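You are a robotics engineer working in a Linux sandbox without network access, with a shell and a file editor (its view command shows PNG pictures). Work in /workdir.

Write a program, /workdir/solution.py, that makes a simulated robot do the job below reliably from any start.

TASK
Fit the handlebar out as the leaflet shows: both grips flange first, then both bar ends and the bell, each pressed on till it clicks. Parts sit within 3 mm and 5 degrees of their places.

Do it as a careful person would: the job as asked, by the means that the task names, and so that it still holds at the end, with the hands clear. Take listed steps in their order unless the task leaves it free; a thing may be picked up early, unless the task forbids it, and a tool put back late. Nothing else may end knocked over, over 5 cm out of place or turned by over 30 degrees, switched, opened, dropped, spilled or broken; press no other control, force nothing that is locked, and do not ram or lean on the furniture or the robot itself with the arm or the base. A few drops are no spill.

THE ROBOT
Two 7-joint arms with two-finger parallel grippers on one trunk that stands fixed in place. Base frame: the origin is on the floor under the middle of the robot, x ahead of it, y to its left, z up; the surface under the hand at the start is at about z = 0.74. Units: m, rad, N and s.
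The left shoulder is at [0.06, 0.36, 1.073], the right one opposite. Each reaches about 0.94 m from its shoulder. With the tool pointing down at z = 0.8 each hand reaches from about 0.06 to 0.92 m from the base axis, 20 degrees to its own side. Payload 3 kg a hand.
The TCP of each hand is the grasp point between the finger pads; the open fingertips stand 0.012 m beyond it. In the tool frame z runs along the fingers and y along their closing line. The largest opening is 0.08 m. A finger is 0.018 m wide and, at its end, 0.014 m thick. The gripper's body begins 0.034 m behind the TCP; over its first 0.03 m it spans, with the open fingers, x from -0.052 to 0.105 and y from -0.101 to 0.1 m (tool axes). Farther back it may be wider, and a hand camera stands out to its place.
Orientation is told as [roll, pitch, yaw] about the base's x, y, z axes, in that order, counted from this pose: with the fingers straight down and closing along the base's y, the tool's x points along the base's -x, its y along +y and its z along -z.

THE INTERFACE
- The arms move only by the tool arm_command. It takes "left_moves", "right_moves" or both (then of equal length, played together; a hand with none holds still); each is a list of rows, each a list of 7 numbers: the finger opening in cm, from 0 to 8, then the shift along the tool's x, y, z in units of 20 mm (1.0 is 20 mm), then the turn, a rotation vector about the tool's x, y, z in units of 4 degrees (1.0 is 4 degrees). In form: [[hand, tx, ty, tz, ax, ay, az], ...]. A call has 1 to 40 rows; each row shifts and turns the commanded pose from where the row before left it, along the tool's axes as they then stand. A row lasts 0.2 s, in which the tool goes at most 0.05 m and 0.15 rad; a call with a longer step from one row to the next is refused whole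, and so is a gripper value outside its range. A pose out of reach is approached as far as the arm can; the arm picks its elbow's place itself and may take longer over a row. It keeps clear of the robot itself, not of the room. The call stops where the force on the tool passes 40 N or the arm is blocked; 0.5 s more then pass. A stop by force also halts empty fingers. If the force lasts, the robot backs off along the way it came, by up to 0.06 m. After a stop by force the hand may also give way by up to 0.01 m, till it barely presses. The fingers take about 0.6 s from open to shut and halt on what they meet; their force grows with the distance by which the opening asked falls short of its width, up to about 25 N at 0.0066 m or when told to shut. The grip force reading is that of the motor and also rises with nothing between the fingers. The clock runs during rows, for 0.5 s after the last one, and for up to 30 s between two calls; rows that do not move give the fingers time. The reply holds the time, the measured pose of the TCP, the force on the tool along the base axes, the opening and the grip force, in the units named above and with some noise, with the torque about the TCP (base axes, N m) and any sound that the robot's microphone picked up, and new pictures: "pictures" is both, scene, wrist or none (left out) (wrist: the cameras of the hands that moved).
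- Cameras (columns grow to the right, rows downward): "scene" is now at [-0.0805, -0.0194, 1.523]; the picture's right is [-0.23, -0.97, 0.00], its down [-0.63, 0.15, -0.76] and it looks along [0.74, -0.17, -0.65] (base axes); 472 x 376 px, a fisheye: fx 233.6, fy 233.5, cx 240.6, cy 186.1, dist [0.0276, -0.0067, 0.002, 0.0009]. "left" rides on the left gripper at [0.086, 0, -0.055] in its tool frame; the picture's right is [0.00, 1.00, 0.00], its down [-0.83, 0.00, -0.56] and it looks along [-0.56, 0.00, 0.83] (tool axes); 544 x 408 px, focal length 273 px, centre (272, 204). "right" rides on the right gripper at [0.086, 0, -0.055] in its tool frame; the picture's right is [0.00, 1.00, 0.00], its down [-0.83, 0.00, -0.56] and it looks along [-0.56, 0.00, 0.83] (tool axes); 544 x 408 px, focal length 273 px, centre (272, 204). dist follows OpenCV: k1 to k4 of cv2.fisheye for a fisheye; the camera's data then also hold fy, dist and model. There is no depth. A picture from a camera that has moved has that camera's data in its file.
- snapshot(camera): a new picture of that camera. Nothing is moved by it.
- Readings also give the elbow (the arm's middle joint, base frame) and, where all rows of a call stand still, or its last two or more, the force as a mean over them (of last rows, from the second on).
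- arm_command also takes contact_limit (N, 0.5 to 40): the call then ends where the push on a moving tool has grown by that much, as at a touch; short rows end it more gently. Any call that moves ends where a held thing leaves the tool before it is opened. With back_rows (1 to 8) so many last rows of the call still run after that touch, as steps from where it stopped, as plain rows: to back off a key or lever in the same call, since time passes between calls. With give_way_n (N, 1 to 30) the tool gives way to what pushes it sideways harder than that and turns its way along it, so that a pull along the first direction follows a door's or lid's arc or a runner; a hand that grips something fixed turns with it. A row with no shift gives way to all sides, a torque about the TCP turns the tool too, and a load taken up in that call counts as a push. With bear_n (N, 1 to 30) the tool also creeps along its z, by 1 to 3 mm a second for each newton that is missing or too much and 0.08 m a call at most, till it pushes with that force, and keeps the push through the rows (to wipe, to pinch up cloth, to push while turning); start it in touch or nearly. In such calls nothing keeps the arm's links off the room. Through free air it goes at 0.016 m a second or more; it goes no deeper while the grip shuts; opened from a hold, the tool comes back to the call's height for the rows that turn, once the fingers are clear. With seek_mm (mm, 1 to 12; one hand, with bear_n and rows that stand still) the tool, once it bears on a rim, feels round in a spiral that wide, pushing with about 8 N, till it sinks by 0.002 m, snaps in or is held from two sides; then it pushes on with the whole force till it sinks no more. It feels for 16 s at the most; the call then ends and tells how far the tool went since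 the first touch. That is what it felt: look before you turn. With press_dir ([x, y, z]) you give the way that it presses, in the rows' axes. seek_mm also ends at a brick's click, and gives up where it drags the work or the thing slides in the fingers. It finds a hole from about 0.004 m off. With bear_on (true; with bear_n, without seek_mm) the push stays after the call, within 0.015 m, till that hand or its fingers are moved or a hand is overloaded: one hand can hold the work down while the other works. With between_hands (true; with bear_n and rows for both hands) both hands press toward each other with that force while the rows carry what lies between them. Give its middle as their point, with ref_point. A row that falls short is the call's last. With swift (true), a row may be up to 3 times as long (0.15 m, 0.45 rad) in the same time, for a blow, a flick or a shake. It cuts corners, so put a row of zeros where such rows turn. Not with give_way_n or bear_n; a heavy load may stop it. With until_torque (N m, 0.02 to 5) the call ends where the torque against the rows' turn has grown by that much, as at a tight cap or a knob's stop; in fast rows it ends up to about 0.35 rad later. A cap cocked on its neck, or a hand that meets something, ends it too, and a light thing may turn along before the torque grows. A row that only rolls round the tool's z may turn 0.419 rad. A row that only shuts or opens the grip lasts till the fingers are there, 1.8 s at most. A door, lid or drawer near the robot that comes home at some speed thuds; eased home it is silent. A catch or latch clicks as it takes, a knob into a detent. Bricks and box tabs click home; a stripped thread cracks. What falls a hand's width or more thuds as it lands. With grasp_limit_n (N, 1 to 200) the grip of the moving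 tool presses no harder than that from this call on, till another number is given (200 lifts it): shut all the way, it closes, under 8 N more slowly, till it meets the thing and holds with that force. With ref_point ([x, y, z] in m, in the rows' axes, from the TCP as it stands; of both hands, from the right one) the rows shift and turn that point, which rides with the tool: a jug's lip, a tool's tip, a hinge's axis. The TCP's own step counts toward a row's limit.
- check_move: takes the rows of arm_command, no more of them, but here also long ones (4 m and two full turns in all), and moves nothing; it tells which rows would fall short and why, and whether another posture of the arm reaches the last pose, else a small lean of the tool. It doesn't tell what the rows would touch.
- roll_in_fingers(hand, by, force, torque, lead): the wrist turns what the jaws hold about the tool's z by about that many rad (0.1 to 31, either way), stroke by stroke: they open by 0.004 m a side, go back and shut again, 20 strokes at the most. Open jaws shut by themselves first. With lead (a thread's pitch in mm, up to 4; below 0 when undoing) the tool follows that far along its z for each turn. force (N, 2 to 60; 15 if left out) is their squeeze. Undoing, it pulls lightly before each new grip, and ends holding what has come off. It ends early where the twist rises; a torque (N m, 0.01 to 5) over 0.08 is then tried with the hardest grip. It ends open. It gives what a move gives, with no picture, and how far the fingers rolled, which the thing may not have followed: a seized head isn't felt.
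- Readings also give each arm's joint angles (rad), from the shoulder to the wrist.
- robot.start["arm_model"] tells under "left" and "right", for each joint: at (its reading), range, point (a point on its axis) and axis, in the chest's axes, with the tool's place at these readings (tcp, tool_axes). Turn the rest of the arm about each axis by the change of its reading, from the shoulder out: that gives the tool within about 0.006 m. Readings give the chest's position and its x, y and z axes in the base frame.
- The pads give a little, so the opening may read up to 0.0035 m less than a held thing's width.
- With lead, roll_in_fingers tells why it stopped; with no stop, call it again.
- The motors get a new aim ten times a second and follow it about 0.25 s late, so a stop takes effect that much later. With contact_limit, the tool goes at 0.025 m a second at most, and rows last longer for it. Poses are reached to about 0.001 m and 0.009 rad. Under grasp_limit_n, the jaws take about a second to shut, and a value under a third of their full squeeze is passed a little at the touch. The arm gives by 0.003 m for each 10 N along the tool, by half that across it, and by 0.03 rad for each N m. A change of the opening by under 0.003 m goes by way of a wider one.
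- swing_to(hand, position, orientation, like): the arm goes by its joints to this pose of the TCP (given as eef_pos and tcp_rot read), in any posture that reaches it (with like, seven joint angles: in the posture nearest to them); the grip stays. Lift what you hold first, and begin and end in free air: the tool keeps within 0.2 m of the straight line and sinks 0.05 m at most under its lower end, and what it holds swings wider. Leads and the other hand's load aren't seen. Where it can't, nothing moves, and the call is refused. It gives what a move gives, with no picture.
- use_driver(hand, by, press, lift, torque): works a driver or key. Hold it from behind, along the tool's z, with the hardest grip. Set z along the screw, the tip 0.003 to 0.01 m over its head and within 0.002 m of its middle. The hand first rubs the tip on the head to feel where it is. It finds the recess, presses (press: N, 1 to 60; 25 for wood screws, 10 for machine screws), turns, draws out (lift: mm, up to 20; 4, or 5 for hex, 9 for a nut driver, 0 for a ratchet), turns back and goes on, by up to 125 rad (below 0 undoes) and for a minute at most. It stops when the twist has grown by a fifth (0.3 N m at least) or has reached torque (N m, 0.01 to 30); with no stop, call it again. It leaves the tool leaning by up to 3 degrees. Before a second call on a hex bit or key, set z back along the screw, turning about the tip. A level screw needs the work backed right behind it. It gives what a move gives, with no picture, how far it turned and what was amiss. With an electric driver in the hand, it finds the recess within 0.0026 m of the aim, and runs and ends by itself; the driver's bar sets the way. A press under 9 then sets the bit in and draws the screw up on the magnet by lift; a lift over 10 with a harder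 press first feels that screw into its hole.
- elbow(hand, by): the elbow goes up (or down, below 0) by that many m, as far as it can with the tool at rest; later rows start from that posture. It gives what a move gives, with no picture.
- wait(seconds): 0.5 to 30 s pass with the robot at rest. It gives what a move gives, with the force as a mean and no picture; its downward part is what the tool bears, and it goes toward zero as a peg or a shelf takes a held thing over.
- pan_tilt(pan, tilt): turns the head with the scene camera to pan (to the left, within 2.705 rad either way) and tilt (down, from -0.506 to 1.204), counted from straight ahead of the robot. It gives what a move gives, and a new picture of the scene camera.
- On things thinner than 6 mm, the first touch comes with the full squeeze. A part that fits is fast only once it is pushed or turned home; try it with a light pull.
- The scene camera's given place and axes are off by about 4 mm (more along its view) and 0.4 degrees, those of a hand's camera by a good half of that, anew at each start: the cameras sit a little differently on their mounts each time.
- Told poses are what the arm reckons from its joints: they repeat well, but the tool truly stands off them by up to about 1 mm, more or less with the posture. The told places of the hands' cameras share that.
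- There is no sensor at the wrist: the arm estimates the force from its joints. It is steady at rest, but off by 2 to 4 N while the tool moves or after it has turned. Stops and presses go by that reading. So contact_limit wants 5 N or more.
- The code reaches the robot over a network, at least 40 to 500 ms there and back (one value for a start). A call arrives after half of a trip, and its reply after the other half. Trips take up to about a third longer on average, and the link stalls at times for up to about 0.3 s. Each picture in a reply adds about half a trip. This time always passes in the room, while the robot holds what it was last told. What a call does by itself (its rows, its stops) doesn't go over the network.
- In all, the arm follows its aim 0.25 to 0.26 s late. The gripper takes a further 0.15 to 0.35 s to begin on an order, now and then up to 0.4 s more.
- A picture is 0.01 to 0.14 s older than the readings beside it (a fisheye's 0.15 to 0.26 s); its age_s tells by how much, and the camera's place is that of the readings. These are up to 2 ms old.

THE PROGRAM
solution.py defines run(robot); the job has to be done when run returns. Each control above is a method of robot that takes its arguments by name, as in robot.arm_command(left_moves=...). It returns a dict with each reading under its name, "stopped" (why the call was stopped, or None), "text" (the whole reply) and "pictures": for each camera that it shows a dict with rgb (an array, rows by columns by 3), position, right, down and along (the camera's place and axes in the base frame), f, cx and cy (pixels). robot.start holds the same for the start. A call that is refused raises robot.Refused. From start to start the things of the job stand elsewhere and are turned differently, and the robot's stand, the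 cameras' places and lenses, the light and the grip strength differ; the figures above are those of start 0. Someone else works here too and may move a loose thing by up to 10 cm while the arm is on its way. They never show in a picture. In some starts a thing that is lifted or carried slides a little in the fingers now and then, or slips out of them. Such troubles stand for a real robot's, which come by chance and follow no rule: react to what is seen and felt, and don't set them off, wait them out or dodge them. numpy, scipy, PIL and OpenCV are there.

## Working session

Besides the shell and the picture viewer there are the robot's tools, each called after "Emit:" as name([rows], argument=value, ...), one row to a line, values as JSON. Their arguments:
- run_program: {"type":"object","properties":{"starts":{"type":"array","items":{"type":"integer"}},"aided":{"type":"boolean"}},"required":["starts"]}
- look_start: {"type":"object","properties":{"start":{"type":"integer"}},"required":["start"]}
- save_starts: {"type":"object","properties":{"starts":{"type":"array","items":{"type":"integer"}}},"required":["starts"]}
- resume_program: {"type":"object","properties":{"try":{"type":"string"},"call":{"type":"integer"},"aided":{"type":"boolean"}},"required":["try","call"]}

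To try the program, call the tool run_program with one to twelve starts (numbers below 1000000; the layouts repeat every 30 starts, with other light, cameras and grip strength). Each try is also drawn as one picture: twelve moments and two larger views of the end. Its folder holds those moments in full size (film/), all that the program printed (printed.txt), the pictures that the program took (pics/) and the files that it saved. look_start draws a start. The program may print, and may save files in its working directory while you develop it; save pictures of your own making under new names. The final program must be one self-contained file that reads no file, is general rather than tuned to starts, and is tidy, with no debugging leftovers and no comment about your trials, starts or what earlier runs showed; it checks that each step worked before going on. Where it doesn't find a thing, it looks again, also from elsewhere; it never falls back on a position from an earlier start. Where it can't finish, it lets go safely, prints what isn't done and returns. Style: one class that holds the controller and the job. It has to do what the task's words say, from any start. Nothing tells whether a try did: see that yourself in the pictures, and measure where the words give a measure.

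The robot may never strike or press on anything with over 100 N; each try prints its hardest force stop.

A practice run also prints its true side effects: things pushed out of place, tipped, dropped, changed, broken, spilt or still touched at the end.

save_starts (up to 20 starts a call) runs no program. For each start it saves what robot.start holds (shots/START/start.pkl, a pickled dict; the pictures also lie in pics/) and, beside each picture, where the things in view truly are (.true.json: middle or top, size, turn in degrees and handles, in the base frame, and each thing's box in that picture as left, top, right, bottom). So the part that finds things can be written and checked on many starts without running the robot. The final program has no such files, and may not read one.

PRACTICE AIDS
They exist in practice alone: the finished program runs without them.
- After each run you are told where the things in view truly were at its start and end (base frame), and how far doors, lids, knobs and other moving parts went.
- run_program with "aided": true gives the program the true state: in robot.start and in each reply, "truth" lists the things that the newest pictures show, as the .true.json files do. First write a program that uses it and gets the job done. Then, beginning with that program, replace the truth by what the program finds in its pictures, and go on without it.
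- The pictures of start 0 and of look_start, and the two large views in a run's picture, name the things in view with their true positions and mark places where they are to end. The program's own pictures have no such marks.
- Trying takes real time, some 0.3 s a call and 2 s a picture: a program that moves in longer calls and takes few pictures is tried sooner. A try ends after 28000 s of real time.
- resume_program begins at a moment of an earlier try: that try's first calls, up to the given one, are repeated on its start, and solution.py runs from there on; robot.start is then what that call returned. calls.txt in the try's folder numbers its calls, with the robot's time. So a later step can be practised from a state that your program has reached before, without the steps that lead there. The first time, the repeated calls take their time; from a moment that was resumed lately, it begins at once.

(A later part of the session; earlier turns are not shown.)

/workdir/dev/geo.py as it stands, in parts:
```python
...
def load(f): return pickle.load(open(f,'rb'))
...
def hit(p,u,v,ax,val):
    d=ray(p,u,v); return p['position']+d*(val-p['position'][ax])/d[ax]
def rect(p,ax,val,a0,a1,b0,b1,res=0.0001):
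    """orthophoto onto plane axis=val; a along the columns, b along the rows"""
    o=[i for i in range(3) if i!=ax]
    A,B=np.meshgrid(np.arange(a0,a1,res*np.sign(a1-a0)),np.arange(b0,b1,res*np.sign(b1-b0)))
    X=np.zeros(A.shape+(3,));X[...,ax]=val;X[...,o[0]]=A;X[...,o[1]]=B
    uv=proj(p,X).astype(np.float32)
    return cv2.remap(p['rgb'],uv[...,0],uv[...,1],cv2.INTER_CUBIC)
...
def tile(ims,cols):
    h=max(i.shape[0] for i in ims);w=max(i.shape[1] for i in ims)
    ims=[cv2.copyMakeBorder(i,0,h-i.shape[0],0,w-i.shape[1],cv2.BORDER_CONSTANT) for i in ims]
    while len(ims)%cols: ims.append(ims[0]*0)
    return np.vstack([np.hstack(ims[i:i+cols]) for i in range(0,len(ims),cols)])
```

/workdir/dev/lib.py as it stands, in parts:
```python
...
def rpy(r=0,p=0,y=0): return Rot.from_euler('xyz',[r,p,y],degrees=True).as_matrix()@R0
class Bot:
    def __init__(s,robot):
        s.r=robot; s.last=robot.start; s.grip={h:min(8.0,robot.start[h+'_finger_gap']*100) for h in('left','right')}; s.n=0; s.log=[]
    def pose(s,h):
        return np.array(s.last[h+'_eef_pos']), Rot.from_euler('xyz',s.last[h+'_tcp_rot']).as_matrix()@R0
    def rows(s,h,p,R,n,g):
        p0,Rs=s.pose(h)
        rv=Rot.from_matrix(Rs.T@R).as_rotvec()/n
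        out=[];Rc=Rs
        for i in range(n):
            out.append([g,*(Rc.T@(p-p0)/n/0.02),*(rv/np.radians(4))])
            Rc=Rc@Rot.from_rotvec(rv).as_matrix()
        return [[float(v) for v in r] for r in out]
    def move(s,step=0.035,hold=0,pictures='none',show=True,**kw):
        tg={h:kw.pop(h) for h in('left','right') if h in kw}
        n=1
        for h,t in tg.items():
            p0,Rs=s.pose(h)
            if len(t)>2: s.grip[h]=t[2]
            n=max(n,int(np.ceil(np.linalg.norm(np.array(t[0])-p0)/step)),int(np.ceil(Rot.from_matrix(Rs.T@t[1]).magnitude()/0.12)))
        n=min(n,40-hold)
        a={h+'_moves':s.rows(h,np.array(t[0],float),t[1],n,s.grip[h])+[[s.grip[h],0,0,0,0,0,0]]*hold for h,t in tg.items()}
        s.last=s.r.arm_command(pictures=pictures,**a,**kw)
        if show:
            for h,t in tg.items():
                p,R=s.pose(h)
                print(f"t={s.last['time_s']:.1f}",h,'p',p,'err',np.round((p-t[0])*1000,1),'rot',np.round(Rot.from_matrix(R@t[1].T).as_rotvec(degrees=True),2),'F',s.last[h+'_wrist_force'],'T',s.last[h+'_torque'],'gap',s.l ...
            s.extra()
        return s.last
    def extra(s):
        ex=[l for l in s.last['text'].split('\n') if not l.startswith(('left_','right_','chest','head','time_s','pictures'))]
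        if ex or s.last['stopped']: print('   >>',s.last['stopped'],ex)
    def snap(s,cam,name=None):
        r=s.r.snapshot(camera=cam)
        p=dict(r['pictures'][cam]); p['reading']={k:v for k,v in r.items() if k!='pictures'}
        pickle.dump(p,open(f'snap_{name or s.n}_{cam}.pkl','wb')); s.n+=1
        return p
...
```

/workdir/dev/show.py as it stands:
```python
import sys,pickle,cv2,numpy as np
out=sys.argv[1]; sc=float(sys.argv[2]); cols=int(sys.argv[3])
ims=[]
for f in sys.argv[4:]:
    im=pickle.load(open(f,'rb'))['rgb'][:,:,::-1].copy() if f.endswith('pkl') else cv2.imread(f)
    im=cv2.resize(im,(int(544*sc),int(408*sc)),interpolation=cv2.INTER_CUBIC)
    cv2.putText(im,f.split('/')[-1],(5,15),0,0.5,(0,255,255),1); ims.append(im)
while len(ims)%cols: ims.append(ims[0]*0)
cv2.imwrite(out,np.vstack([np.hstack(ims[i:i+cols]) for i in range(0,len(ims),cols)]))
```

View /workdir/tmp/a.png

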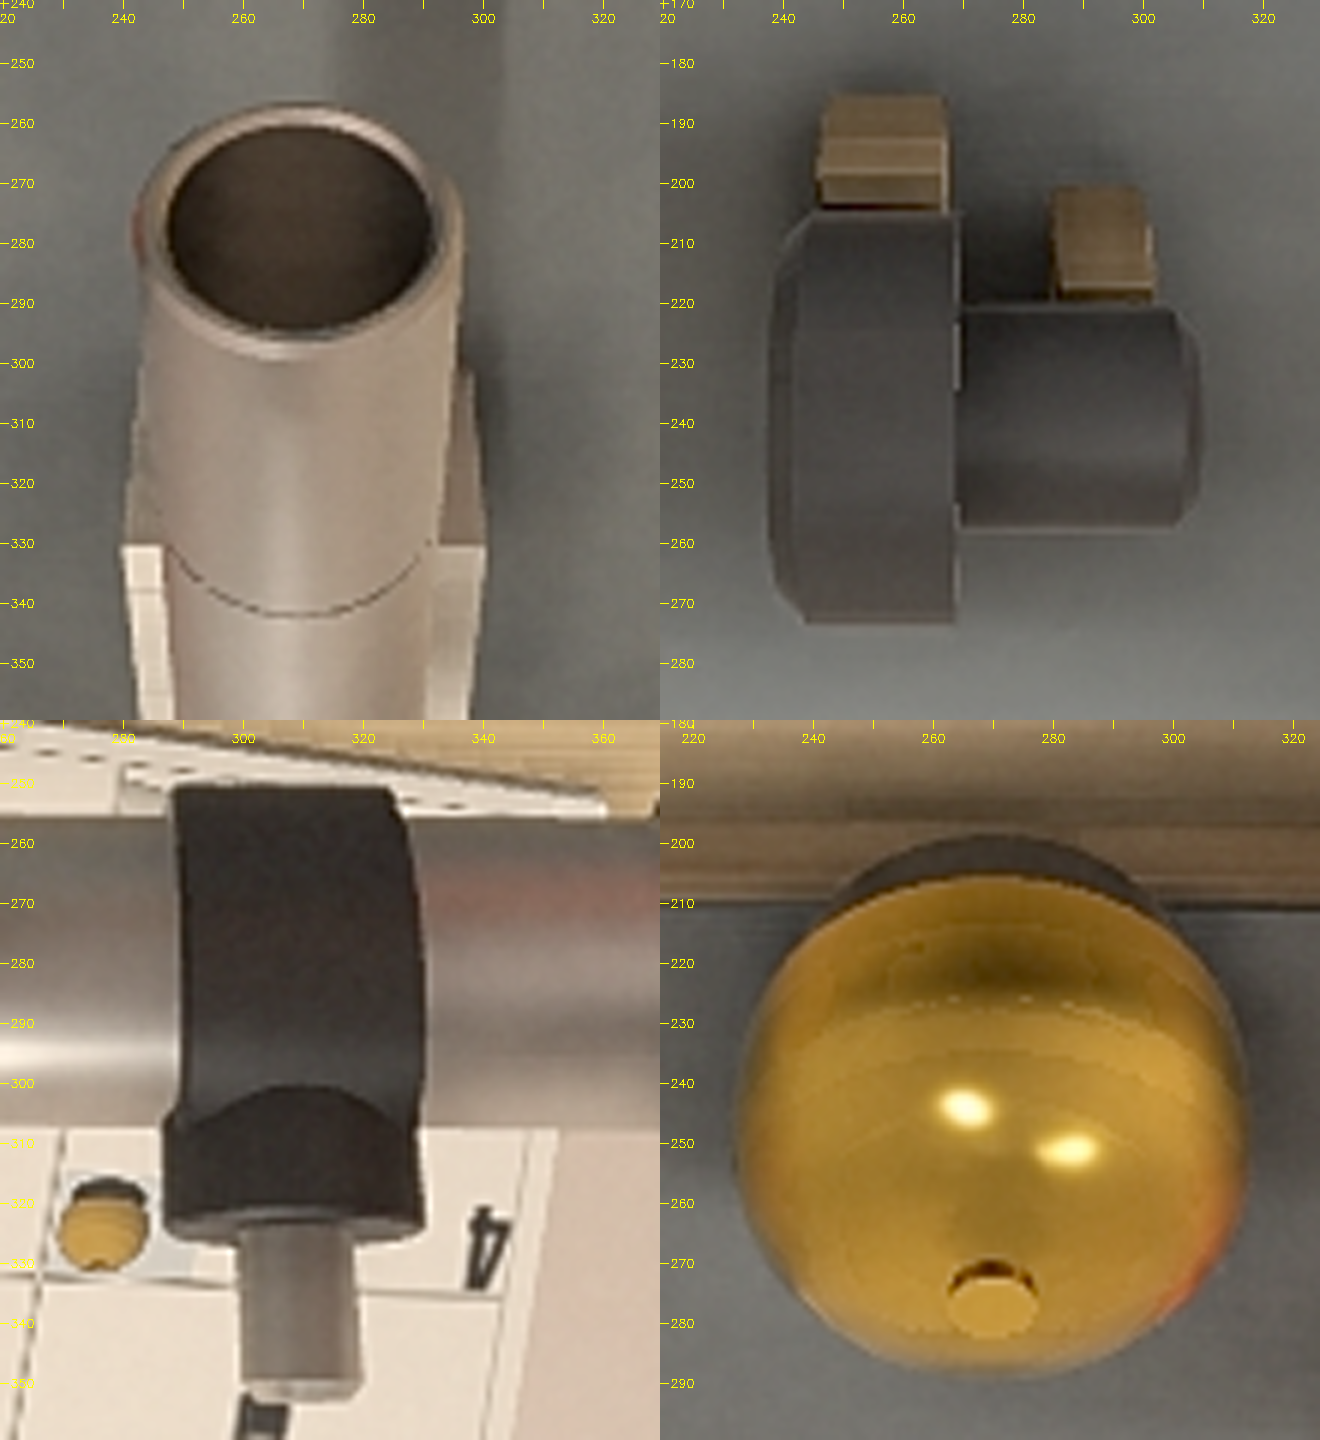

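```bash
cd /workdir; python3 -c "
import sys; sys.path.insert(0,'dev')
from geo import *
np.set_printoptions(precision=4,suppress=True)
R='runs/004_start0/snap_'
p=load(R+'bar_left.pkl')
for n,uv in dict(l=(242,278),r=(296.5,278),t=(269,256.5),b=(269,299.5),il=(247,277),ir=(291.5,277),it=(269,260.5),ib=(269,294.5)).items(): print(n,hit(p,*uv,1,0.162))
p=load(R+'post2_left.pkl')
for n,uv in dict(bt=(270,255.5),bb=(270,307.5),pl=(300,350.5),pr=(320,350.5),sl=(287,323.5),sr=(330.5,323.5)).items(): print(n,hit(p,*uv,0,0.626))
p=load(R+'plug_right.pkl')
for n,uv in dict(a=(243,205),b=(269,205),c=(243,273.5),d=(269,273.5),e=(238,240),f=(270,220.5),g=(305,220.5),h=(305,257.5),i=(310,240)).items(): print(n,hit(p,*uv,2,0.7752))
a=rect(load(R+'post2_left.pkl'),0,0.626,0.08,-0.07,0.915,0.74,0.0002)
b=rect(load(R+'grip_left.pkl'),2,0.775,0.45,0.52,0.23,0.07,0.0002)
c=rect(load(R+'bell_left.pkl'),0,0.417,0.07,0.01,0.80,0.74,0.0002)
cv2.imwrite('tmp/a.png',tile([a,b],2)[:,:,::-1])
"
```

```text
l [0.6111 0.162  0.8589]
r [0.6396 0.162  0.859 ]
t [0.6251 0.162  0.8434]
b [0.6253 0.162  0.8721]
il [0.6137 0.162  0.8583]
ir [0.637  0.162  0.8583]
it [0.6251 0.162  0.8465]
ib [0.6253 0.162  0.8693]
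bt [0.626  0.0182 0.8698]
bb [0.626  0.0183 0.8925]
pl [0.626  0.0301 0.9084]
pr [0.626  0.0378 0.9084]
sl [0.626  0.0253 0.8987]
sr [0.626  0.043  0.8987]
a [ 0.4685 -0.3524  0.7752]
b [ 0.4685 -0.341   0.7752]
c [ 0.5126 -0.3549  0.7752]
d [ 0.5125 -0.3411  0.7752]
e [ 0.4889 -0.356   0.7752]
f [ 0.4771 -0.3406  0.7752]
g [ 0.477  -0.3246  0.7752]
h [ 0.5006 -0.3229  0.7752]
i [ 0.4889 -0.3213  0.7752]
```

View /workdir/tmp/a.png

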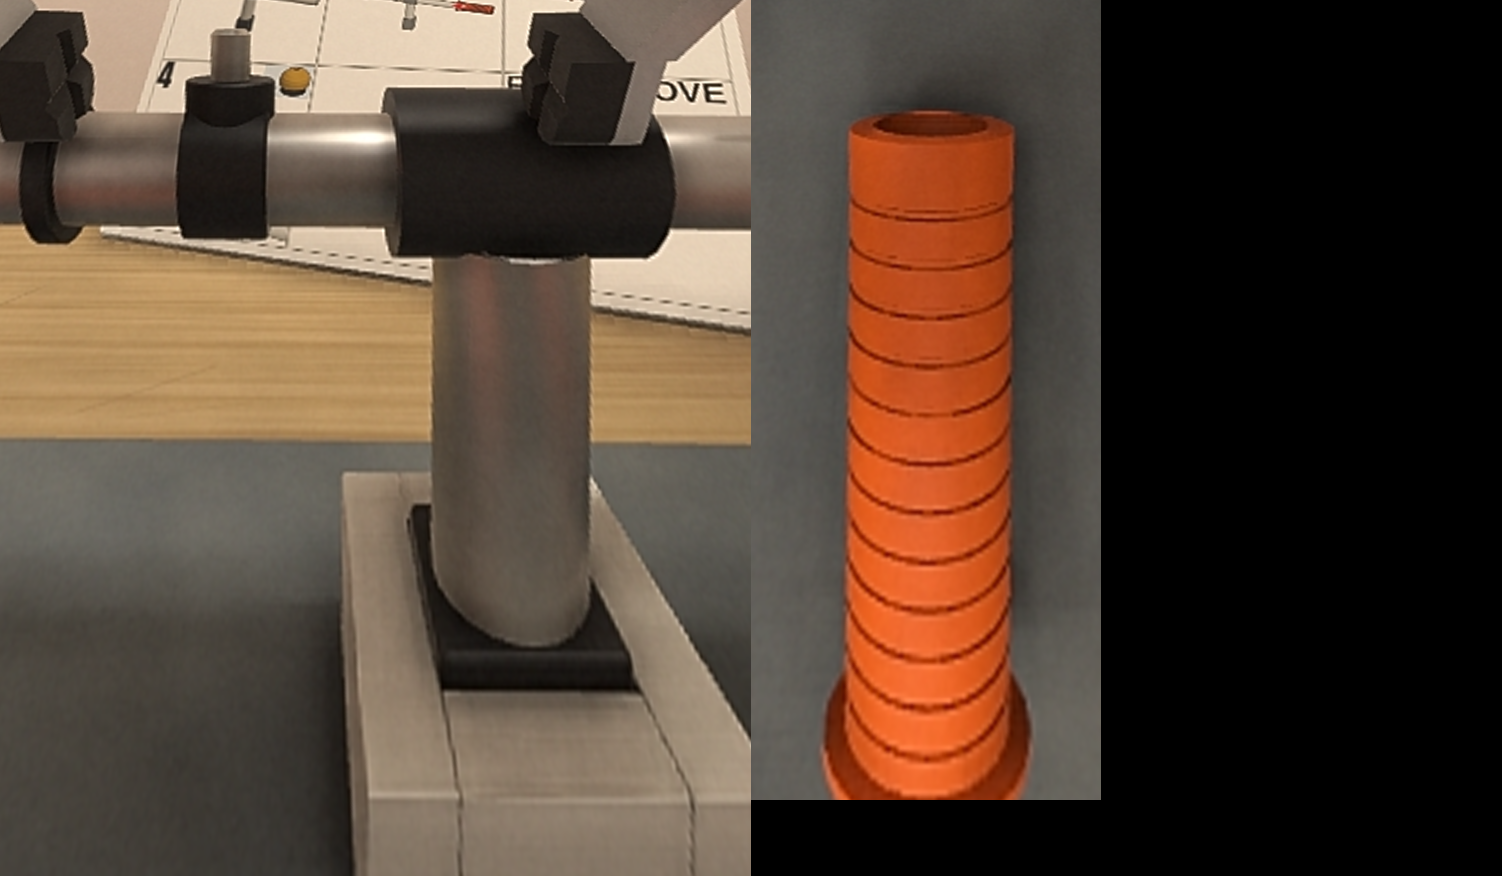

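```bash
cd /workdir; sed -i "s/if not l.startswith(('left_','right_','chest','head','time_s','pictures'))/if not l.startswith(('left_','right_','chest','head','time_s','pictures','left joints allow','right joints allow'))/" dev/lib.py; cat > dev/e2.py <<'EOF'
def run(robot):
    b=Bot(robot)
    X,Y=0.626,-0.02
    RL=rpy(0,0,-90)
    b.move(left=([X-0.14,Y+0.17,0.87],RL))
    def z(rows,**k):
        b.last=robot.arm_command(left_moves=rows,pictures='none',**k); print('  rows',rows[0],len(rows),b.last['time_s'],b.last['left_eef_pos'],b.last['left_tcp_rot'],b.last['left_wrist_force']); b.extra()
    z([[8,0,0,0,0,0,0]]);z([[8,0,0,0,0,0,0]]*3);z([[8,0,0,0,0,0,0]])
    for i in range(4): z([[8,0,0.025,0,0,0,0]])
    for i in range(4): z([[8,0,-0.025,0,0,0,0]])
    for i in range(3): b.move(left=([X-0.14,Y+0.17,0.87],RL))
    b.move(left=([X-0.14,Y+0.17,0.775],RL,6.0),step=0.015,hold=2)
    b.snap('left','pre')
    b.move(left=([X-0.14,Y+0.17,0.775],RL,0),hold=5)
    b.snap('left','held')
    b.move(left=([X-0.14,Y+0.17,0.82],RL),step=0.015)
    b.snap('left','lift')
    b.move(left=([X-0.06,Y+0.29,0.88],RL),step=0.02)
    b.move(left=([X,Y+0.29,0.88],RL),step=0.02,hold=2)
    b.move(left=([X,Y+0.29,0.88],RL),step=0.02,hold=2)
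    r=b.snap('left','front'); print(r['reading']['truth'])
    for y in (0.265,0.25,0.22,0.19,0.165,0.155,0.15,0.145):
        r=b.move(left=([X,Y+y,0.88],RL),step=0.005,contact_limit=25,hold=2)
        print([ (t['centre'],t['yaw'],t['tilt']) for t in b.snap('left',f'in{y}')['reading']['truth'] if 'silver' in t['name'] or 'grip' in t['name']])
        if r['stopped']: break
    p,_=b.pose('left')
    b.move(left=(p,RL,7),hold=4)
    b.move(left=(p+[0,0,0.08],RL,7))
    b.snap('left','end')
EOF
cat dev/lib.py dev/e2.py > solution.py
```

```text
(no output)
```

Emit:
run_program(starts=[0], aided=true)

```text
start 0: the program ran to its end; ended at 46 s after 44 calls; force stops 0; side effects: none; picture: runs/005_start0/film.png
truly, at the start (base frame, m): orange handlebar grip middle [0.486, 0.15, 0.775], turned -80.0 degrees; black bar end middle [0.486, 0.298, 0.775], turned -90.0 degrees; orange handlebar grip middle [0.486, -0.19, 0.775], turned -100.0 degrees; black bar end middle [0.486, -0.337, 0.775], turned -90.0 degrees; brass bell middle [0.417, 0.04, 0.768], turned 69.0 degrees; silver handlebar middle [0.626, -0.02, 0.828], turned -90.0 degrees; handlebar kit board middle [0.566, -0.02, 0.766], turned -90.0 degrees
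truly, at the end (base frame, m): orange handlebar grip middle [0.625, 0.134, 0.875], turned 151.0 degrees; black bar end middle [0.485, 0.297, 0.776], turned -90.0 degrees; orange handlebar grip middle [0.486, -0.19, 0.775], turned -109.0 degrees; black bar end middle [0.486, -0.337, 0.776], turned -90.0 degrees; brass bell middle [0.416, 0.04, 0.768], turned 69.0 degrees; silver handlebar middle [0.625, -0.019, 0.829], turned -90.0 degrees; handlebar kit board middle [0.565, -0.02, 0.766], turned -90.0 degrees; handlebar leaflet middle [0.966, -0.058, 0.873], turned -108.0 degrees; paste pot middle [0.726, 0.515, 0.761], turned -100.0 degrees
.751], 'size': [0.09, 0.044, 0.022], 'yaw': -86.0, 'tilt': 0, 'foot_top_z': [0.74, 0.762]}, {'name': 'teal stunt peg', 'centre': [0.976, 0.52, 0.765], 'size': [0.035, 0.035, 0.05], 'yaw': 90.0, 'tilt': 0, 'foot_top_z': [0.74, 0.79]}]
t=28.3 left p [0.6265 0.2447 0.8794] err [ 0.5 -0.3 -0.6] rot [0.11 0.4  0.1 ] F [0.0, -1.1, -0.4] T [0.13, 0.05, 0.06] gap 0.0302 25.2
[([0.626, 0.245, 0.879], 178.0, 90), ([0.486, -0.19, 0.775], -105.0, 90), ([0.625, -0.02, 0.829], -90.0, 0)]
t=30.1 left p [0.6257 0.2303 0.8802] err [-0.3  0.3  0.2] rot [ 0.11 -0.11  0.1 ] F [-2.0, 1.4, -0.9] T [-0.15, -0.1, 0.01] gap 0.0302 24.5
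[([0.626, 0.23, 0.88], 176.0, 90), ([0.486, -0.19, 0.775], -106.0, 90), ([0.625, -0.02, 0.829], -90.0, 1)]
t=32.6 left p [0.6259 0.2004 0.8797] err [-0.1  0.4 -0.3] rot [ 0.17 -0.11 -0.01] F [-0.4, 0.6, -0.7] T [0.12, 0.1, -0.07] gap 0.0302 25.3
[([0.626, 0.2, 0.88], -179.0, 90), ([0.486, -0.19, 0.775], -115.0, 90), ([0.625, -0.021, 0.829], -90.0, 1)]
t=35.2 left p [0.6257 0.1704 0.8801] err [-0.3  0.4  0.1] rot [ 0.    0.06 -0.01] F [-2.1, 0.7, -3.2] T [0.33, -0.15, -0.15] gap 0.0302 24.8
[([0.626, 0.17, 0.88], -167.0, 90), ([0.486, -0.19, 0.775], -106.0, 90), ([0.625, -0.021, 0.829], -90.0, 1)]
t=37.5 left p [0.6259 0.1449 0.88  ] err [-0.1 -0.1  0. ] rot [ 0.    0.06 -0.01] F [0.4, 0.7, -3.4] T [0.25, 0.17, -0.02] gap 0.0302 25.0
[([0.626, 0.145, 0.88], -155.0, 90), ([0.486, -0.19, 0.775], -102.0, 90), ([0.626, -0.021, 0.829], -90.0, 1)]
t=39.1 left p [0.6264 0.1355 0.8799] err [ 0.4  0.5 -0.1] rot [ 0.    0.06 -0.01] F [-2.1, 2.5, -2.6] T [0.2, -0.01, -0.1] gap 0.0302 25.3
[([0.627, 0.135, 0.88], -150.0, 90), ([0.486, -0.19, 0.775], -121.0, 90), ([0.626, -0.021, 0.829], -90.0, 1)]
t=40.7 left p [0.6265 0.1305 0.88  ] err [0.5 0.5 0. ] rot [0.11 0.   0.1 ] F [0.6, 3.5, -3.1] T [0.13, 0.01, -0.06] gap 0.0302 25.2
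   >> None ['heard: snap']
[([0.626, 0.13, 0.88], -129.0, 89), ([0.486, -0.19, 0.775], -96.0, 90), ([0.626, -0.021, 0.829], -90.0, 1)]
t=42.3 left p [0.6266 0.1303 0.8803] err [0.6 5.3 0.3] rot [0.23 0.11 0.1 ] F [-1.2, 13.0, -1.0] T [0.2, 0.03, -0.2] gap 0.0302 25.1
[([0.627, 0.13, 0.88], -124.0, 89), ([0.486, -0.19, 0.775], -154.0, 90), ([0.626, -0.021, 0.829], -90.0, 1)]
t=44.9 left p [0.6255 0.1238 0.8812] err [-1.1 -6.5  0.9] rot [-0.52 -0.34  0.1 ] F [0.0, -0.6, 0.0] T [0.03, -0.19, -0.02] gap 0.07 0.0
t=46.2 left p [0.6271 0.1306 0.9602] err [ 0.5  0.3 -0.1] rot [0.11 0.4  0.1 ] F [0.2, -1.3, 0.6] T [0.12, -0.02, 0.1] gap 0.07 0.0
```

```bash
cd /workdir; R=runs/005_start0; cut -c1-260 $R/printed.txt | head -32; python3 dev/show.py tmp/a.png 1.0 3 $R/snap_pre_left.pkl $R/snap_held_left.pkl $R/snap_lift_left.pkl $R/snap_front_left.pkl $R/snap_in0.145_left.pkl $R/snap_end_left.pkl
```

```text
t=3.4 left p [0.4855 0.1497 0.8697] err [-0.5 -0.3 -0.3] rot [ 0.    0.   -0.07] F [5.4, 0.1, -7.2] T [-0.15, 0.83, -0.19] gap 0.0801 0.0
  rows [8, 0, 0, 0, 0, 0, 0] 1 4.2 [0.4857, 0.1503, 0.8696] [-0.002, 0.0, -1.569] [4.9, -0.5, -6.7]
  rows [8, 0, 0, 0, 0, 0, 0] 3 5.4 [0.4857, 0.1502, 0.8696] [-0.002, 0.0, -1.569] [4.5, 0.0, -7.0]
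  rows [8, 0, 0, 0, 0, 0, 0] 1 6.2 [0.4857, 0.1503, 0.8696] [-0.002, 0.0, -1.569] [4.9, -0.1, -6.5]
  rows [8, 0, 0.025, 0, 0, 0, 0] 1 7.0 [0.4857, 0.1502, 0.8697] [-0.002, 0.0, -1.569] [4.9, 0.2, -6.4]
  rows [8, 0, 0.025, 0, 0, 0, 0] 1 7.8 [0.4867, 0.1502, 0.8697] [-0.002, 0.0, -1.569] [4.4, 0.2, -8.5]
  rows [8, 0, 0.025, 0, 0, 0, 0] 1 8.6 [0.4867, 0.1501, 0.8699] [-0.002, 0.0, -1.569] [5.0, 0.3, -8.8]
  rows [8, 0, 0.025, 0, 0, 0, 0] 1 9.4 [0.4877, 0.15, 0.8697] [-0.002, 0.0, -1.569] [4.7, -0.4, -9.3]
  rows [8, 0, -0.025, 0, 0, 0, 0] 1 10.3 [0.4877, 0.1499, 0.8698] [-0.002, 0.0, -1.569] [4.9, 0.4, -9.2]
  rows [8, 0, -0.025, 0, 0, 0, 0] 1 11.1 [0.4867, 0.1503, 0.8697] [-0.002, 0.0, -1.569] [4.7, 1.3, -7.9]
  rows [8, 0, -0.025, 0, 0, 0, 0] 1 11.9 [0.4866, 0.1504, 0.8696] [-0.002, 0.0, -1.569] [4.5, 1.1, -7.7]
  rows [8, 0, -0.025, 0, 0, 0, 0] 1 12.7 [0.4858, 0.1505, 0.87] [-0.002, 0.0, -1.569] [5.4, 1.0, -8.3]
t=13.5 left p [0.4855 0.1492 0.8698] err [-0.5 -0.8 -0.2] rot [-0.    0.11  0.1 ] F [5.0, 1.1, -8.2] T [-0.23, 0.82, -0.2] gap 0.0801 0.0
t=14.3 left p [0.4867 0.1503 0.8694] err [ 0.7  0.3 -0.6] rot [ 0.    0.11 -0.41] F [4.8, 0.3, -7.7] T [-0.25, 0.79, -0.18] gap 0.0801 0.1
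t=15.1 left p [0.4855 0.1503 0.8707] err [-0.5  0.3  0.7] rot [-0.11 -0.4   0.1 ] F [4.4, 0.5, -8.4] T [-0.21, 0.73, -0.27] gap 0.0801 0.0
t=17.5 left p [0.4853 0.15   0.7746] err [-0.7 -0.  -0.4] rot [0.11 0.11 0.1 ] F [4.0, -0.5, -8.2] T [-0.07, 0.65, -0.14] gap 0.0599 0.0
t=19.5 left p [0.4858 0.1499 0.7747] err [-0.2 -0.1 -0.3] rot [ 0.11  0.17 -0.01] F [3.1, 0.9, -8.1] T [-0.32, 1.13, -0.26] gap 0.0305 25.0
t=21.0 left p [0.4861 0.1504 0.8201] err [0.1 0.4 0.1] rot [0.11 0.17 0.1 ] F [5.0, 0.0, -8.7] T [-0.2, 0.67, -0.32] gap 0.0302 24.4
t=23.4 left p [0.5669 0.2696 0.8801] err [ 0.9 -0.4  0.1] rot [-0.11 -0.29 -0.13] F [4.5, 0.6, -10.1] T [-0.39, 0.56, -0.3] gap 0.0302 25.3
t=25.0 left p [0.6255 0.2698 0.8794] err [-0.5 -0.2 -0.6] rot [-0.11 -0.11 -0.13] F [4.0, -0.5, -8.5] T [-0.2, 0.63, -0.24] gap 0.0302 25.1
t=26.2 left p [0.6262 0.2699 0.8803] err [ 0.2 -0.1  0.3] rot [-0.11 -0.11 -0.13] F [5.0, 0.8, -8.4] T [-0.31, 0.72, -0.28] gap 0.0302 24.8
[{'name': 'orange handlebar grip', 'centre': [0.626, 0.27, 0.88], 'size': [0.04, 0.038, 0.12], 'yaw': 168.0, 'tilt': 90, 'foot_top_z': [0.86, 0.901]}, {'name': 'black bar end', 'centre': [0.485, 0.297, 0.776], 'size': [0.031, 0.031, 0.031], 'yaw': -113.0, 'til
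t=28.3 left p [0.6265 0.2447 0.8794] err [ 0.5 -0.3 -0.6] rot [0.11 0.4  0.1 ] F [0.0, -1.1, -0.4] T [0.13, 0.05, 0.06] gap 0.0302 25.2
[([0.626, 0.245, 0.879], 178.0, 90), ([0.486, -0.19, 0.775], -105.0, 90), ([0.625, -0.02, 0.829], -90.0, 0)]
t=30.1 left p [0.6257 0.2303 0.8802] err [-0.3  0.3  0.2] rot [ 0.11 -0.11  0.1 ] F [-2.0, 1.4, -0.9] T [-0.15, -0.1, 0.01] gap 0.0302 24.5
[([0.626, 0.23, 0.88], 176.0, 90), ([0.486, -0.19, 0.775], -106.0, 90), ([0.625, -0.02, 0.829], -90.0, 1)]
t=32.6 left p [0.6259 0.2004 0.8797] err [-0.1  0.4 -0.3] rot [ 0.17 -0.11 -0.01] F [-0.4, 0.6, -0.7] T [0.12, 0.1, -0.07] gap 0.0302 25.3
[([0.626, 0.2, 0.88], -179.0, 90), ([0.486, -0.19, 0.775], -115.0, 90), ([0.625, -0.021, 0.829], -90.0, 1)]
t=35.2 left p [0.6257 0.1704 0.8801] err [-0.3  0.4  0.1] rot [ 0.    0.06 -0.01] F [-2.1, 0.7, -3.2] T [0.33, -0.15, -0.15] gap 0.0302 24.8
[([0.626, 0.17, 0.88], -167.0, 90), ([0.486, -0.19, 0.775], -106.0, 90), ([0.625, -0.021, 0.829], -90.0, 1)]
t=37.5 left p [0.6259 0.1449 0.88  ] err [-0.1 -0.1  0. ] rot [ 0.    0.06 -0.01] F [0.4, 0.7, -3.4] T [0.25, 0.17, -0.02] gap 0.0302 25.0
[([0.626, 0.145, 0.88], -155.0, 90), ([0.486, -0.19, 0.775], -102.0, 90), ([0.626, -0.021, 0.829], -90.0, 1)]
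```

View /workdir/tmp/a.png

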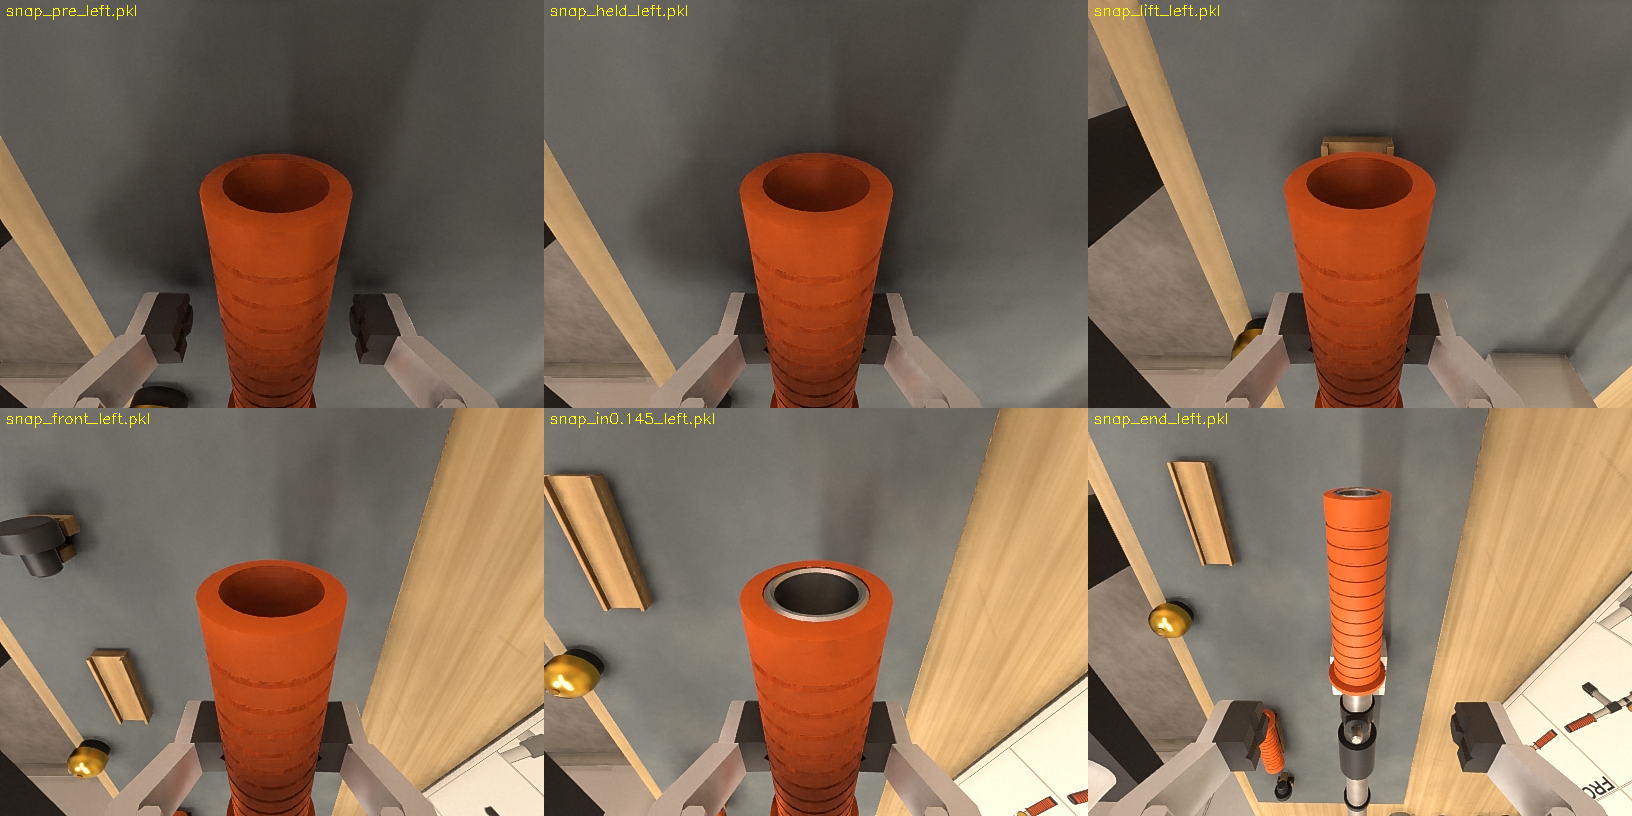

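```bash
cd /workdir; python3 - <<'EOF'
s=open('dev/lib.py').read()
s=s.replace("s.n=0; s.log=[]","s.n=0; s.cmd={h:s.pose(h) for h in('left','right')}")
s=s.replace("""        p0,Rs=s.pose(h)
        rv=""","""        p0,Rs=s.cmd[h]
        rv=""")
s=s.replace("""            p0,Rs=s.pose(h)
            if len""","""            p0,Rs=s.cmd[h]
            if len""")
s=s.replace("""        if show:
""","""        for h,t in tg.items():
            s.cmd[h]=s.pose(h) if s.last['stopped'] else (np.array(t[0],float),t[1])
        if show:
""")
s+='''
    def tr(s,rep,*names):
        return [(t['name'][:12],t['centre'],t['yaw'],t['tilt']) for t in rep['truth'] if any(n in t['name'] for n in names)]
'''
open('dev/lib.py','w').write(s)
EOF
cat > dev/e3.py <<'EOF'
def run(robot):
    b=Bot(robot)
    X,Y=0.625,-0.02
    RL=rpy(0,0,-90);RR=rpy(0,0,90)
    def truth(h,name):
        r=b.snap(h,name)['reading']; print('      ',name,b.tr(r,'grip','silver','bar end','bell')); return r['truth']
    b.move(left=([X,0.3,1.0],RL),right=([X,-0.26,0.93],RR))
    T=truth('right','bar0')
    b.move(right=([X,-0.245,0.885],RR)); truth('right','bar1')
    b.move(right=([X-0.14,-0.25,0.9],RR))
    b.move(right=([X-0.14,-0.19,0.82],RR,6)); truth('right','g0')
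    b.move(right=([X-0.14,-0.19,0.775],RR,6),step=0.015,hold=1)
    b.move(right=([X-0.14,-0.19,0.775],RR,0),hold=5)
    b.move(right=([X-0.14,-0.19,0.82],RR),step=0.015)
    tl=Rot.from_euler('x',-1.9,degrees=True).as_matrix(); a=tl@np.array([0,-1.,0]); c=np.array([0.625,0.134,0.875])+0.15*a
    Rt=tl@RR
    b.move(right=(c+0.29*a-[0.06,0,0],Rt),step=0.02)
    b.move(right=(c+0.29*a,Rt),step=0.02,hold=2); truth('right','front')
    for y in (0.265,0.22,0.16,0.152,0.148,0.145):
        r=b.move(right=(c+y*a,Rt),step=0.005,contact_limit=20,hold=1); truth('right',f'in{y}')
        if r['stopped'] or 'snap' in r['text']: break
    p,_=b.pose('right')
    b.move(right=(p,Rt,7),hold=4)
    b.move(right=(p+[0,0,0.06],RR,7))
    b.move(right=([X,-0.26,0.94],RR,8),left=([X,0.23,0.94],RL,8));truth('right','b2');truth('left','b2')
    b.move(right=([X,-0.255,0.885],RR,8),left=([X,0.215,0.885],RL,8));truth('right','b3');truth('left','b3')
    b.move(right=([X-0.14,-0.34,0.885],RR,6),left=([X-0.14,0.30,0.885],RL,6))
    b.move(right=([X-0.14,-0.346,0.80],RR,6),left=([X-0.14,0.306,0.80],RL,6));truth('right','p0');truth('left','p0')
    b.move(right=([X-0.14,-0.346,0.775],RR,6),left=([X-0.14,0.306,0.775],RL,6),step=0.01,hold=1);truth('right','p1');truth('left','p1')
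    b.move(right=([X-0.14,-0.346,0.775],RR,0),left=([X-0.14,0.306,0.775],RL,0),hold=5);truth('right','p2');truth('left','p2')
    b.move(right=([X-0.14,-0.346,0.82],RR),left=([X-0.14,0.306,0.82],RL),step=0.015);truth('right','p3');truth('left','p3')
    b.move(right=([X,-0.275,0.88],RR),left=([X,0.235,0.88],RL),step=0.015,hold=1);truth('right','p4');truth('left','p4')
EOF
cat dev/lib.py dev/e3.py > solution.py
```

```text
(no output)
```

Emit:
resume_program(try="runs/005_start0", call=44, aided=true)

```text
start 0: the program ran to its end; ended at 86 s after 43 calls; force stops 5, the hardest at 50 N; side effects: hb grip l is still touched; picture: runs/006_start0/film.png
truly, at the start (base frame, m): orange handlebar grip middle [0.486, 0.15, 0.775], turned -80.0 degrees; black bar end middle [0.486, 0.298, 0.775], turned -90.0 degrees; orange handlebar grip middle [0.486, -0.19, 0.775], turned -100.0 degrees; black bar end middle [0.486, -0.337, 0.775], turned -90.0 degrees; brass bell middle [0.417, 0.04, 0.768], turned 69.0 degrees; silver handlebar middle [0.626, -0.02, 0.828], turned -90.0 degrees; handlebar kit board middle [0.566, -0.02, 0.766], turned -90.0 degrees
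truly, at the end (base frame, m): orange handlebar grip middle [0.643, 0.175, 0.884], turned -2.0 degrees; black bar end middle [0.502, 0.338, 0.778], turned -176.0 degrees; orange handlebar grip middle [0.65, -0.252, 0.77], turned 175.0 degrees; black bar end middle [0.503, -0.291, 0.776], turned -92.0 degrees; brass bell middle [0.436, 0.086, 0.77], turned 68.0 degrees; silver handlebar middle [0.643, 0.024, 0.831], turned -90.0 degrees; handlebar kit board middle [0.582, 0.026, 0.768], turned -90.0 degrees; paste pot middle [0.726, 0.515, 0.761], turned -100.0 degrees; grease pot middle [0.726, -0.555, 0.762], turned -100.0 degrees; lube dropper middle [0.826, 0.51, 0.779], turned 90.0 degrees; threadlock dropper middle [0.826, -0.56, 0.779], turned 90.0 degrees; handlebar leaflet middle [0.966, -0.058, 0.873], turned -108.0 degrees; white axle bolt pack middle [0.546, 0.65, 0.751], turned -86.0 degrees
6], -172.0, 89), ('orange handl', [0.611, -0.21, 0.769], -178.0, 92), ('black bar en', [0.471, -0.265, 0.776], -84.0, 89), ('brass bell', [0.362, 0.103, 0.768], 74.0, 0), ('silver handl', [0.573, 0.066, 0.829], -84.0, 1)]
t=82.6 left p [0.5214 0.2929 0.8525] err [ 36.4 -13.1  32.5] rot [-2.79 -5.39  0.52] F [-5.4, -0.3, 7.9] T [-0.08, -0.42, 0.06] gap 0.072 0.2
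t=82.6 right p [ 0.4912 -0.3405  0.8145] err [ 6.2  5.5 -5.5] rot [ 0.11 -0.17  0.01] F [-1.4, -0.6, 0.5] T [-0.07, -0.1, -0.14] gap 0.0 13.4
   >> stopped in row 3 (left hand): the force on the tool passed its limit at 46 N (the readings are from after the stop); the commanded pose is now the measured one ['stops so far: 5, the hardest at 50 N', 'stopped in row 3 (left hand): the force on the tool passed its limit at 46 N (the readings are from after the stop); the commanded pose is now the measured one']
       p3 [('orange handl', [0.549, 0.23, 0.874], 9.0, 92), ('black bar en', [0.391, 0.363, 0.776], -172.0, 89), ('orange handl', [0.608, -0.206, 0.769], -178.0, 92), ('black bar en', [0.469, -0.263, 0.776], -51.0, 89), ('brass bell', [0.355, 0.103, 0.768], 75.0, 0), ('silver handl', [0.568, 0.07, 0.829], -83.0, 1)]
       p3 [('orange handl', [0.549, 0.23, 0.874], 9.0, 91), ('black bar en', [0.391, 0.363, 0.776], -172.0, 89), ('orange handl', [0.608, -0.206, 0.769], -178.0, 92), ('black bar en', [0.469, -0.263, 0.776], -52.0, 89), ('brass bell', [0.355, 0.103, 0.768], 75.0, 0), ('silver handl', [0.568, 0.07, 0.829], -83.0, 1)]
t=85.8 left p [0.6233 0.2383 0.8675] err [ -1.7   3.3 -12.5] rot [-0.29  0.4  -0.41] F [-1.0, 5.9, -17.5] T [-0.62, -0.46, -0.41] gap 0.0532 25.2
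t=85.8 right p [ 0.6263 -0.2734  0.8798] err [ 1.3  1.6 -0.2] rot [ 0.11 -0.11  0.01] F [-0.1, 0.8, 0.4] T [-0.22, 0.03, -0.14] gap 0.0 13.9
   >> None ['heard: snap', 'stops so far: 5, the hardest at 50 N']
       p4 [('orange handl', [0.643, 0.175, 0.884], -2.0, 88), ('black bar en', [0.502, 0.338, 0.778], -176.0, 89), ('orange handl', [0.65, -0.252, 0.77], 175.0, 92), ('black bar en', [0.503, -0.291, 0.776], -93.0, 89), ('brass bell', [0.436, 0.086, 0.77], 68.0, 0), ('silver handl', [0.643, 0.024, 0.831], -90.0, 2)]
       p4 [('orange handl', [0.643, 0.175, 0.884], -2.0, 88), ('black bar en', [0.502, 0.338, 0.778], -176.0, 89), ('orange handl', [0.65, -0.252, 0.77], 175.0, 92), ('black bar en', [0.503, -0.291, 0.776], -92.0, 89), ('brass bell', [0.436, 0.086, 0.77], 68.0, 0), ('silver handl', [0.643, 0.024, 0.831], -90.0, 2)]
```

```bash
cd /workdir; R=runs/006_start0; cut -c1-330 $R/printed.txt | head -34; python3 dev/show.py tmp/a.png 1.0 3 $R/snap_bar0_right.pkl $R/snap_bar1_right.pkl $R/snap_g0_right.pkl $R/snap_front_right.pkl $R/snap_in0.265_right.pkl $R/snap_in0.22_right.pkl
```

```text
t=49.9 left p [0.6264 0.3001 0.9989] err [ 1.4  0.1 -1.1] rot [-0.23 -0.52 -0.13] F [-0.6, -1.2, 0.3] T [0.07, -0.35, 0.09] gap 0.07 0.0
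t=49.9 right p [ 0.625  -0.2603  0.9298] err [ 0.  -0.3 -0.2] rot [-0.11 -0.11  0.01] F [2.0, 1.4, 2.7] T [0.0, 0.13, 0.13] gap 0.0801 0.1
       bar0 [('orange handl', [0.625, 0.134, 0.875], 151.0, 91), ('black bar en', [0.485, 0.297, 0.776], -90.0, 89), ('orange handl', [0.486, -0.19, 0.775], -109.0, 90), ('black bar en', [0.486, -0.337, 0.776], -90.0, 89), ('brass bell', [0.416, 0.04, 0.768], 69.0, 0), ('silver handl', [0.625, -0.019, 0.829], -90.0, 1)]
t=51.1 right p [ 0.6249 -0.2446  0.885 ] err [-0.1  0.4  0. ] rot [-0.11 -0.11 -0.1 ] F [2.2, 0.8, 3.1] T [-0.05, 0.26, -0.1] gap 0.0801 0.0
       bar1 [('orange handl', [0.625, 0.134, 0.875], 151.0, 91), ('black bar en', [0.485, 0.297, 0.776], -90.0, 89), ('orange handl', [0.486, -0.19, 0.775], -109.0, 90), ('black bar en', [0.486, -0.337, 0.776], -90.0, 89), ('brass bell', [0.416, 0.04, 0.768], 69.0, 0), ('silver handl', [0.625, -0.019, 0.829], -90.0, 1)]
t=52.8 right p [ 0.4845 -0.2504  0.8996] err [-0.5 -0.4 -0.4] rot [-0.11 -0.29 -0.1 ] F [4.1, 0.6, 1.5] T [0.25, 0.44, -0.18] gap 0.0801 0.1
t=54.0 right p [ 0.4847 -0.1898  0.8193] err [-0.3  0.2 -0.7] rot [-0.17 -0.11 -0.1 ] F [1.4, -0.3, 3.5] T [0.16, 0.13, -0.12] gap 0.0599 0.1
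       g0 [('orange handl', [0.625, 0.134, 0.875], 151.0, 91), ('black bar en', [0.485, 0.297, 0.776], -90.0, 89), ('orange handl', [0.486, -0.19, 0.775], -109.0, 90), ('black bar en', [0.486, -0.337, 0.776], -90.0, 89), ('brass bell', [0.416, 0.04, 0.768], 69.0, 0), ('silver handl', [0.625, -0.019, 0.829], -90.0, 1)]
t=55.6 right p [ 0.4852 -0.1901  0.775 ] err [ 0.2 -0.1  0. ] rot [-0.11 -0.17 -0.1 ] F [1.8, 0.2, 3.0] T [0.15, 0.21, -0.16] gap 0.0599 0.0
t=57.8 right p [ 0.4851 -0.1901  0.775 ] err [ 0.1 -0.1  0. ] rot [-0.11 -0.17  0.18] F [2.7, -1.3, 4.8] T [0.17, -0.16, -0.17] gap 0.0305 25.1
t=59.0 right p [ 0.4847 -0.1902  0.8192] err [-0.3 -0.2 -0.8] rot [-0.11 -0.11 -0.1 ] F [1.9, 1.8, 3.4] T [-0.02, 0.14, 0.0] gap 0.0302 24.4
t=61.2 right p [ 0.5656 -0.3061  0.8901] err [ 0.6 -0.3  0.5] rot [ 0.18  0.11 -0.22] F [2.6, 1.6, 4.6] T [0.08, 0.09, 0.09] gap 0.0302 24.3
t=63.0 right p [ 0.6251 -0.3063  0.8895] err [ 0.1 -0.5 -0.1] rot [ 0.12 -0.   -0.22] F [1.3, 0.6, 3.7] T [0.22, 0.16, -0.22] gap 0.0302 24.3
       front [('orange handl', [0.623, 0.133, 0.875], 158.0, 91), ('black bar en', [0.485, 0.298, 0.776], -77.0, 89), ('orange handl', [0.626, -0.306, 0.889], -51.0, 88), ('black bar en', [0.483, -0.337, 0.776], -137.0, 89), ('brass bell', [0.414, 0.041, 0.768], 68.0, 0), ('silver handl', [0.623, -0.019, 0.829], -90.0, 1)]
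t=65.0 right p [ 0.6252 -0.2893  0.8904] err [ 0.2 -8.5  1.6] rot [ 0.12  0.11 -0.11] F [-0.7, -18.8, 3.5] T [0.05, 0.13, 0.45] gap 0.0302 24.7
       in0.265 [('orange handl', [0.623, 0.134, 0.875], 148.0, 91), ('black bar en', [0.485, 0.298, 0.776], -86.0, 89), ('orange handl', [0.626, -0.289, 0.89], -54.0, 88), ('black bar en', [0.483, -0.337, 0.776], -133.0, 89), ('brass bell', [0.414, 0.041, 0.768], 68.0, 0), ('silver handl', [0.623, -0.019, 0.829], -90.0, 1)]
t=67.7 right p [ 0.6266 -0.2457  0.8887] err [ 1.6 -9.9  1.4] rot [-0.33  0.   -0.22] F [0.4, -18.7, 3.4] T [-0.19, 0.04, 0.31] gap 0.0302 24.6
       in0.22 [('orange handl', [0.623, 0.175, 0.875], 148.0, 91), ('black bar en', [0.482, 0.337, 0.776], -89.0, 89), ('orange handl', [0.627, -0.248, 0.889], -113.0, 89), ('black bar en', [0.486, -0.296, 0.776], -90.0, 89), ('brass bell', [0.414, 0.079, 0.768], 69.0, 0), ('silver handl', [0.624, 0.023, 0.829], -90.0, 1)]
t=69.6 right p [ 0.6254 -0.2286  0.8877] err [  0.4 -52.8   2.4] rot [-0.11 -0.    0.13] F [-3.1, 0.0, -0.3] T [-0.01, -0.26, -0.14] gap 0.0302 24.1
   >> stopped in row 6 (right hand): the force on the tool changed by as much as was asked; the commanded pose now lies on the row's line, as far along as the tool got ["stopped in row 6 (right hand): the force on the tool changed by as much as was asked; the commanded pose now lies on the row's line, as far along as the tool go
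       in0.16 [('orange handl', [0.621, 0.198, 0.875], 153.0, 91), ('black bar en', [0.48, 0.359, 0.776], -90.0, 89), ('orange handl', [0.626, -0.234, 0.888], -157.0, 90), ('black bar en', [0.486, -0.274, 0.776], -92.0, 89), ('brass bell', [0.413, 0.101, 0.768], 69.0, 0), ('silver handl', [0.623, 0.045, 0.829], -89.0, 1)]
t=71.4 right p [ 0.6254 -0.2291  0.8868] err [ 0.  -0.5 -0.9] rot [-0.11 -0.    0.01] F [-2.0, 0.2, 1.1] T [-0.15, -0.2, -0.17] gap 0.07 0.1
   >> None ['heard: thud']
t=72.4 right p [ 0.6248 -0.2293  0.9465] err [-0.6 -0.7 -1.2] rot [0.   0.   0.01] F [-1.4, -1.3, -1.1] T [0.17, -0.1, -0.07] gap 0.07 0.1
t=73.6 left p [0.6266 0.2295 0.9397] err [ 1.6 -0.5 -0.3] rot [-0.12 -0.52 -0.13] F [0.2, -1.0, 1.3] T [0.03, -0.06, 0.08] gap 0.0801 0.1
t=73.6 right p [ 0.6239 -0.2603  0.9399] err [-1.1 -0.3 -0.1] rot [ 0.   -0.11  0.01] F [-1.7, 0.8, 0.3] T [-0.06, -0.11, -0.26] gap 0.0801 0.1
       b2 [('orange handl', [0.621, 0.198, 0.875], 153.0, 91), ('black bar en', [0.48, 0.359, 0.776], -90.0, 89), ('orange handl', [0.626, -0.234, 0.77], 104.0, 92), ('black bar en', [0.486, -0.274, 0.776], -91.0, 89), ('brass bell', [0.413, 0.101, 0.768], 69.0, 0), ('silver handl', [0.623, 0.045, 0.829], -89.0, 1)]
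       b2 [('orange handl', [0.621, 0.198, 0.875], 153.0, 91), ('black bar en', [0.48, 0.359, 0.776], -90.0, 89), ('orange handl', [0.626, -0.234, 0.77], 104.0, 92), ('black bar en', [0.486, -0.274, 0.776], -91.0, 89), ('brass bell', [0.413, 0.101, 0.768], 69.0, 0), ('silver handl', [0.623, 0.045, 0.829], -89.0, 1)]
t=74.9 left p [0.6267 0.2147 0.8847] err [ 1.7 -0.3 -0.3] rot [-0.12 -0.52 -0.18] F [-1.8, -0.3, 1.9] T [0.0, -0.38, 0.07] gap 0.0801 0.0
t=74.9 right p [ 0.6243 -0.2551  0.8853] err [-0.7 -0.1  0.3] rot [ 0.   -0.11  0.01] F [-1.5, -0.9, 1.2] T [0.08, -0.14, -0.14] gap 0.0801 0.0
       b3 [('orange handl', [0.621, 0.198, 0.875], 153.0, 91), ('black bar en', [0.48, 0.359, 0.776], -90.0, 89), ('orange handl', [0.626, -0.234, 0.77], 104.0, 92), ('black bar en', [0.486, -0.274, 0.776], -91.0, 89), ('brass bell', [0.413, 0.101, 0.768], 69.0, 0), ('silver handl', [0.623, 0.045, 0.829], -89.0, 1)]
       b3 [('orange handl', [0.621, 0.198, 0.875], 153.0, 91), ('black bar en', [0.48, 0.359, 0.776], -90.0, 89), ('orange handl', [0.626, -0.234, 0.77], 104.0, 92), ('black bar en', [0.486, -0.274, 0.776], -91.0, 89), ('brass bell', [0.413, 0.101, 0.768], 69.0, 0), ('silver handl', [0.623, 0.045, 0.829], -89.0, 1)]
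t=76.7 left p [0.5387 0.2719 0.8889] err [ 53.7 -28.1   3.9] rot [-0.51 -2.52  0.23] F [-0.4, -1.8, 0.6] T [0.21, -0.14, 0.08] gap 0.079 0.1
t=76.7 right p [ 0.5262 -0.3165  0.8845] err [41.2 23.5 -0.5] rot [ 0.11 -0.46 -0.1 ] F [-2.0, -1.4, 0.4] T [-0.04, -0.13, -0.24] gap 0.0599 0.0
```

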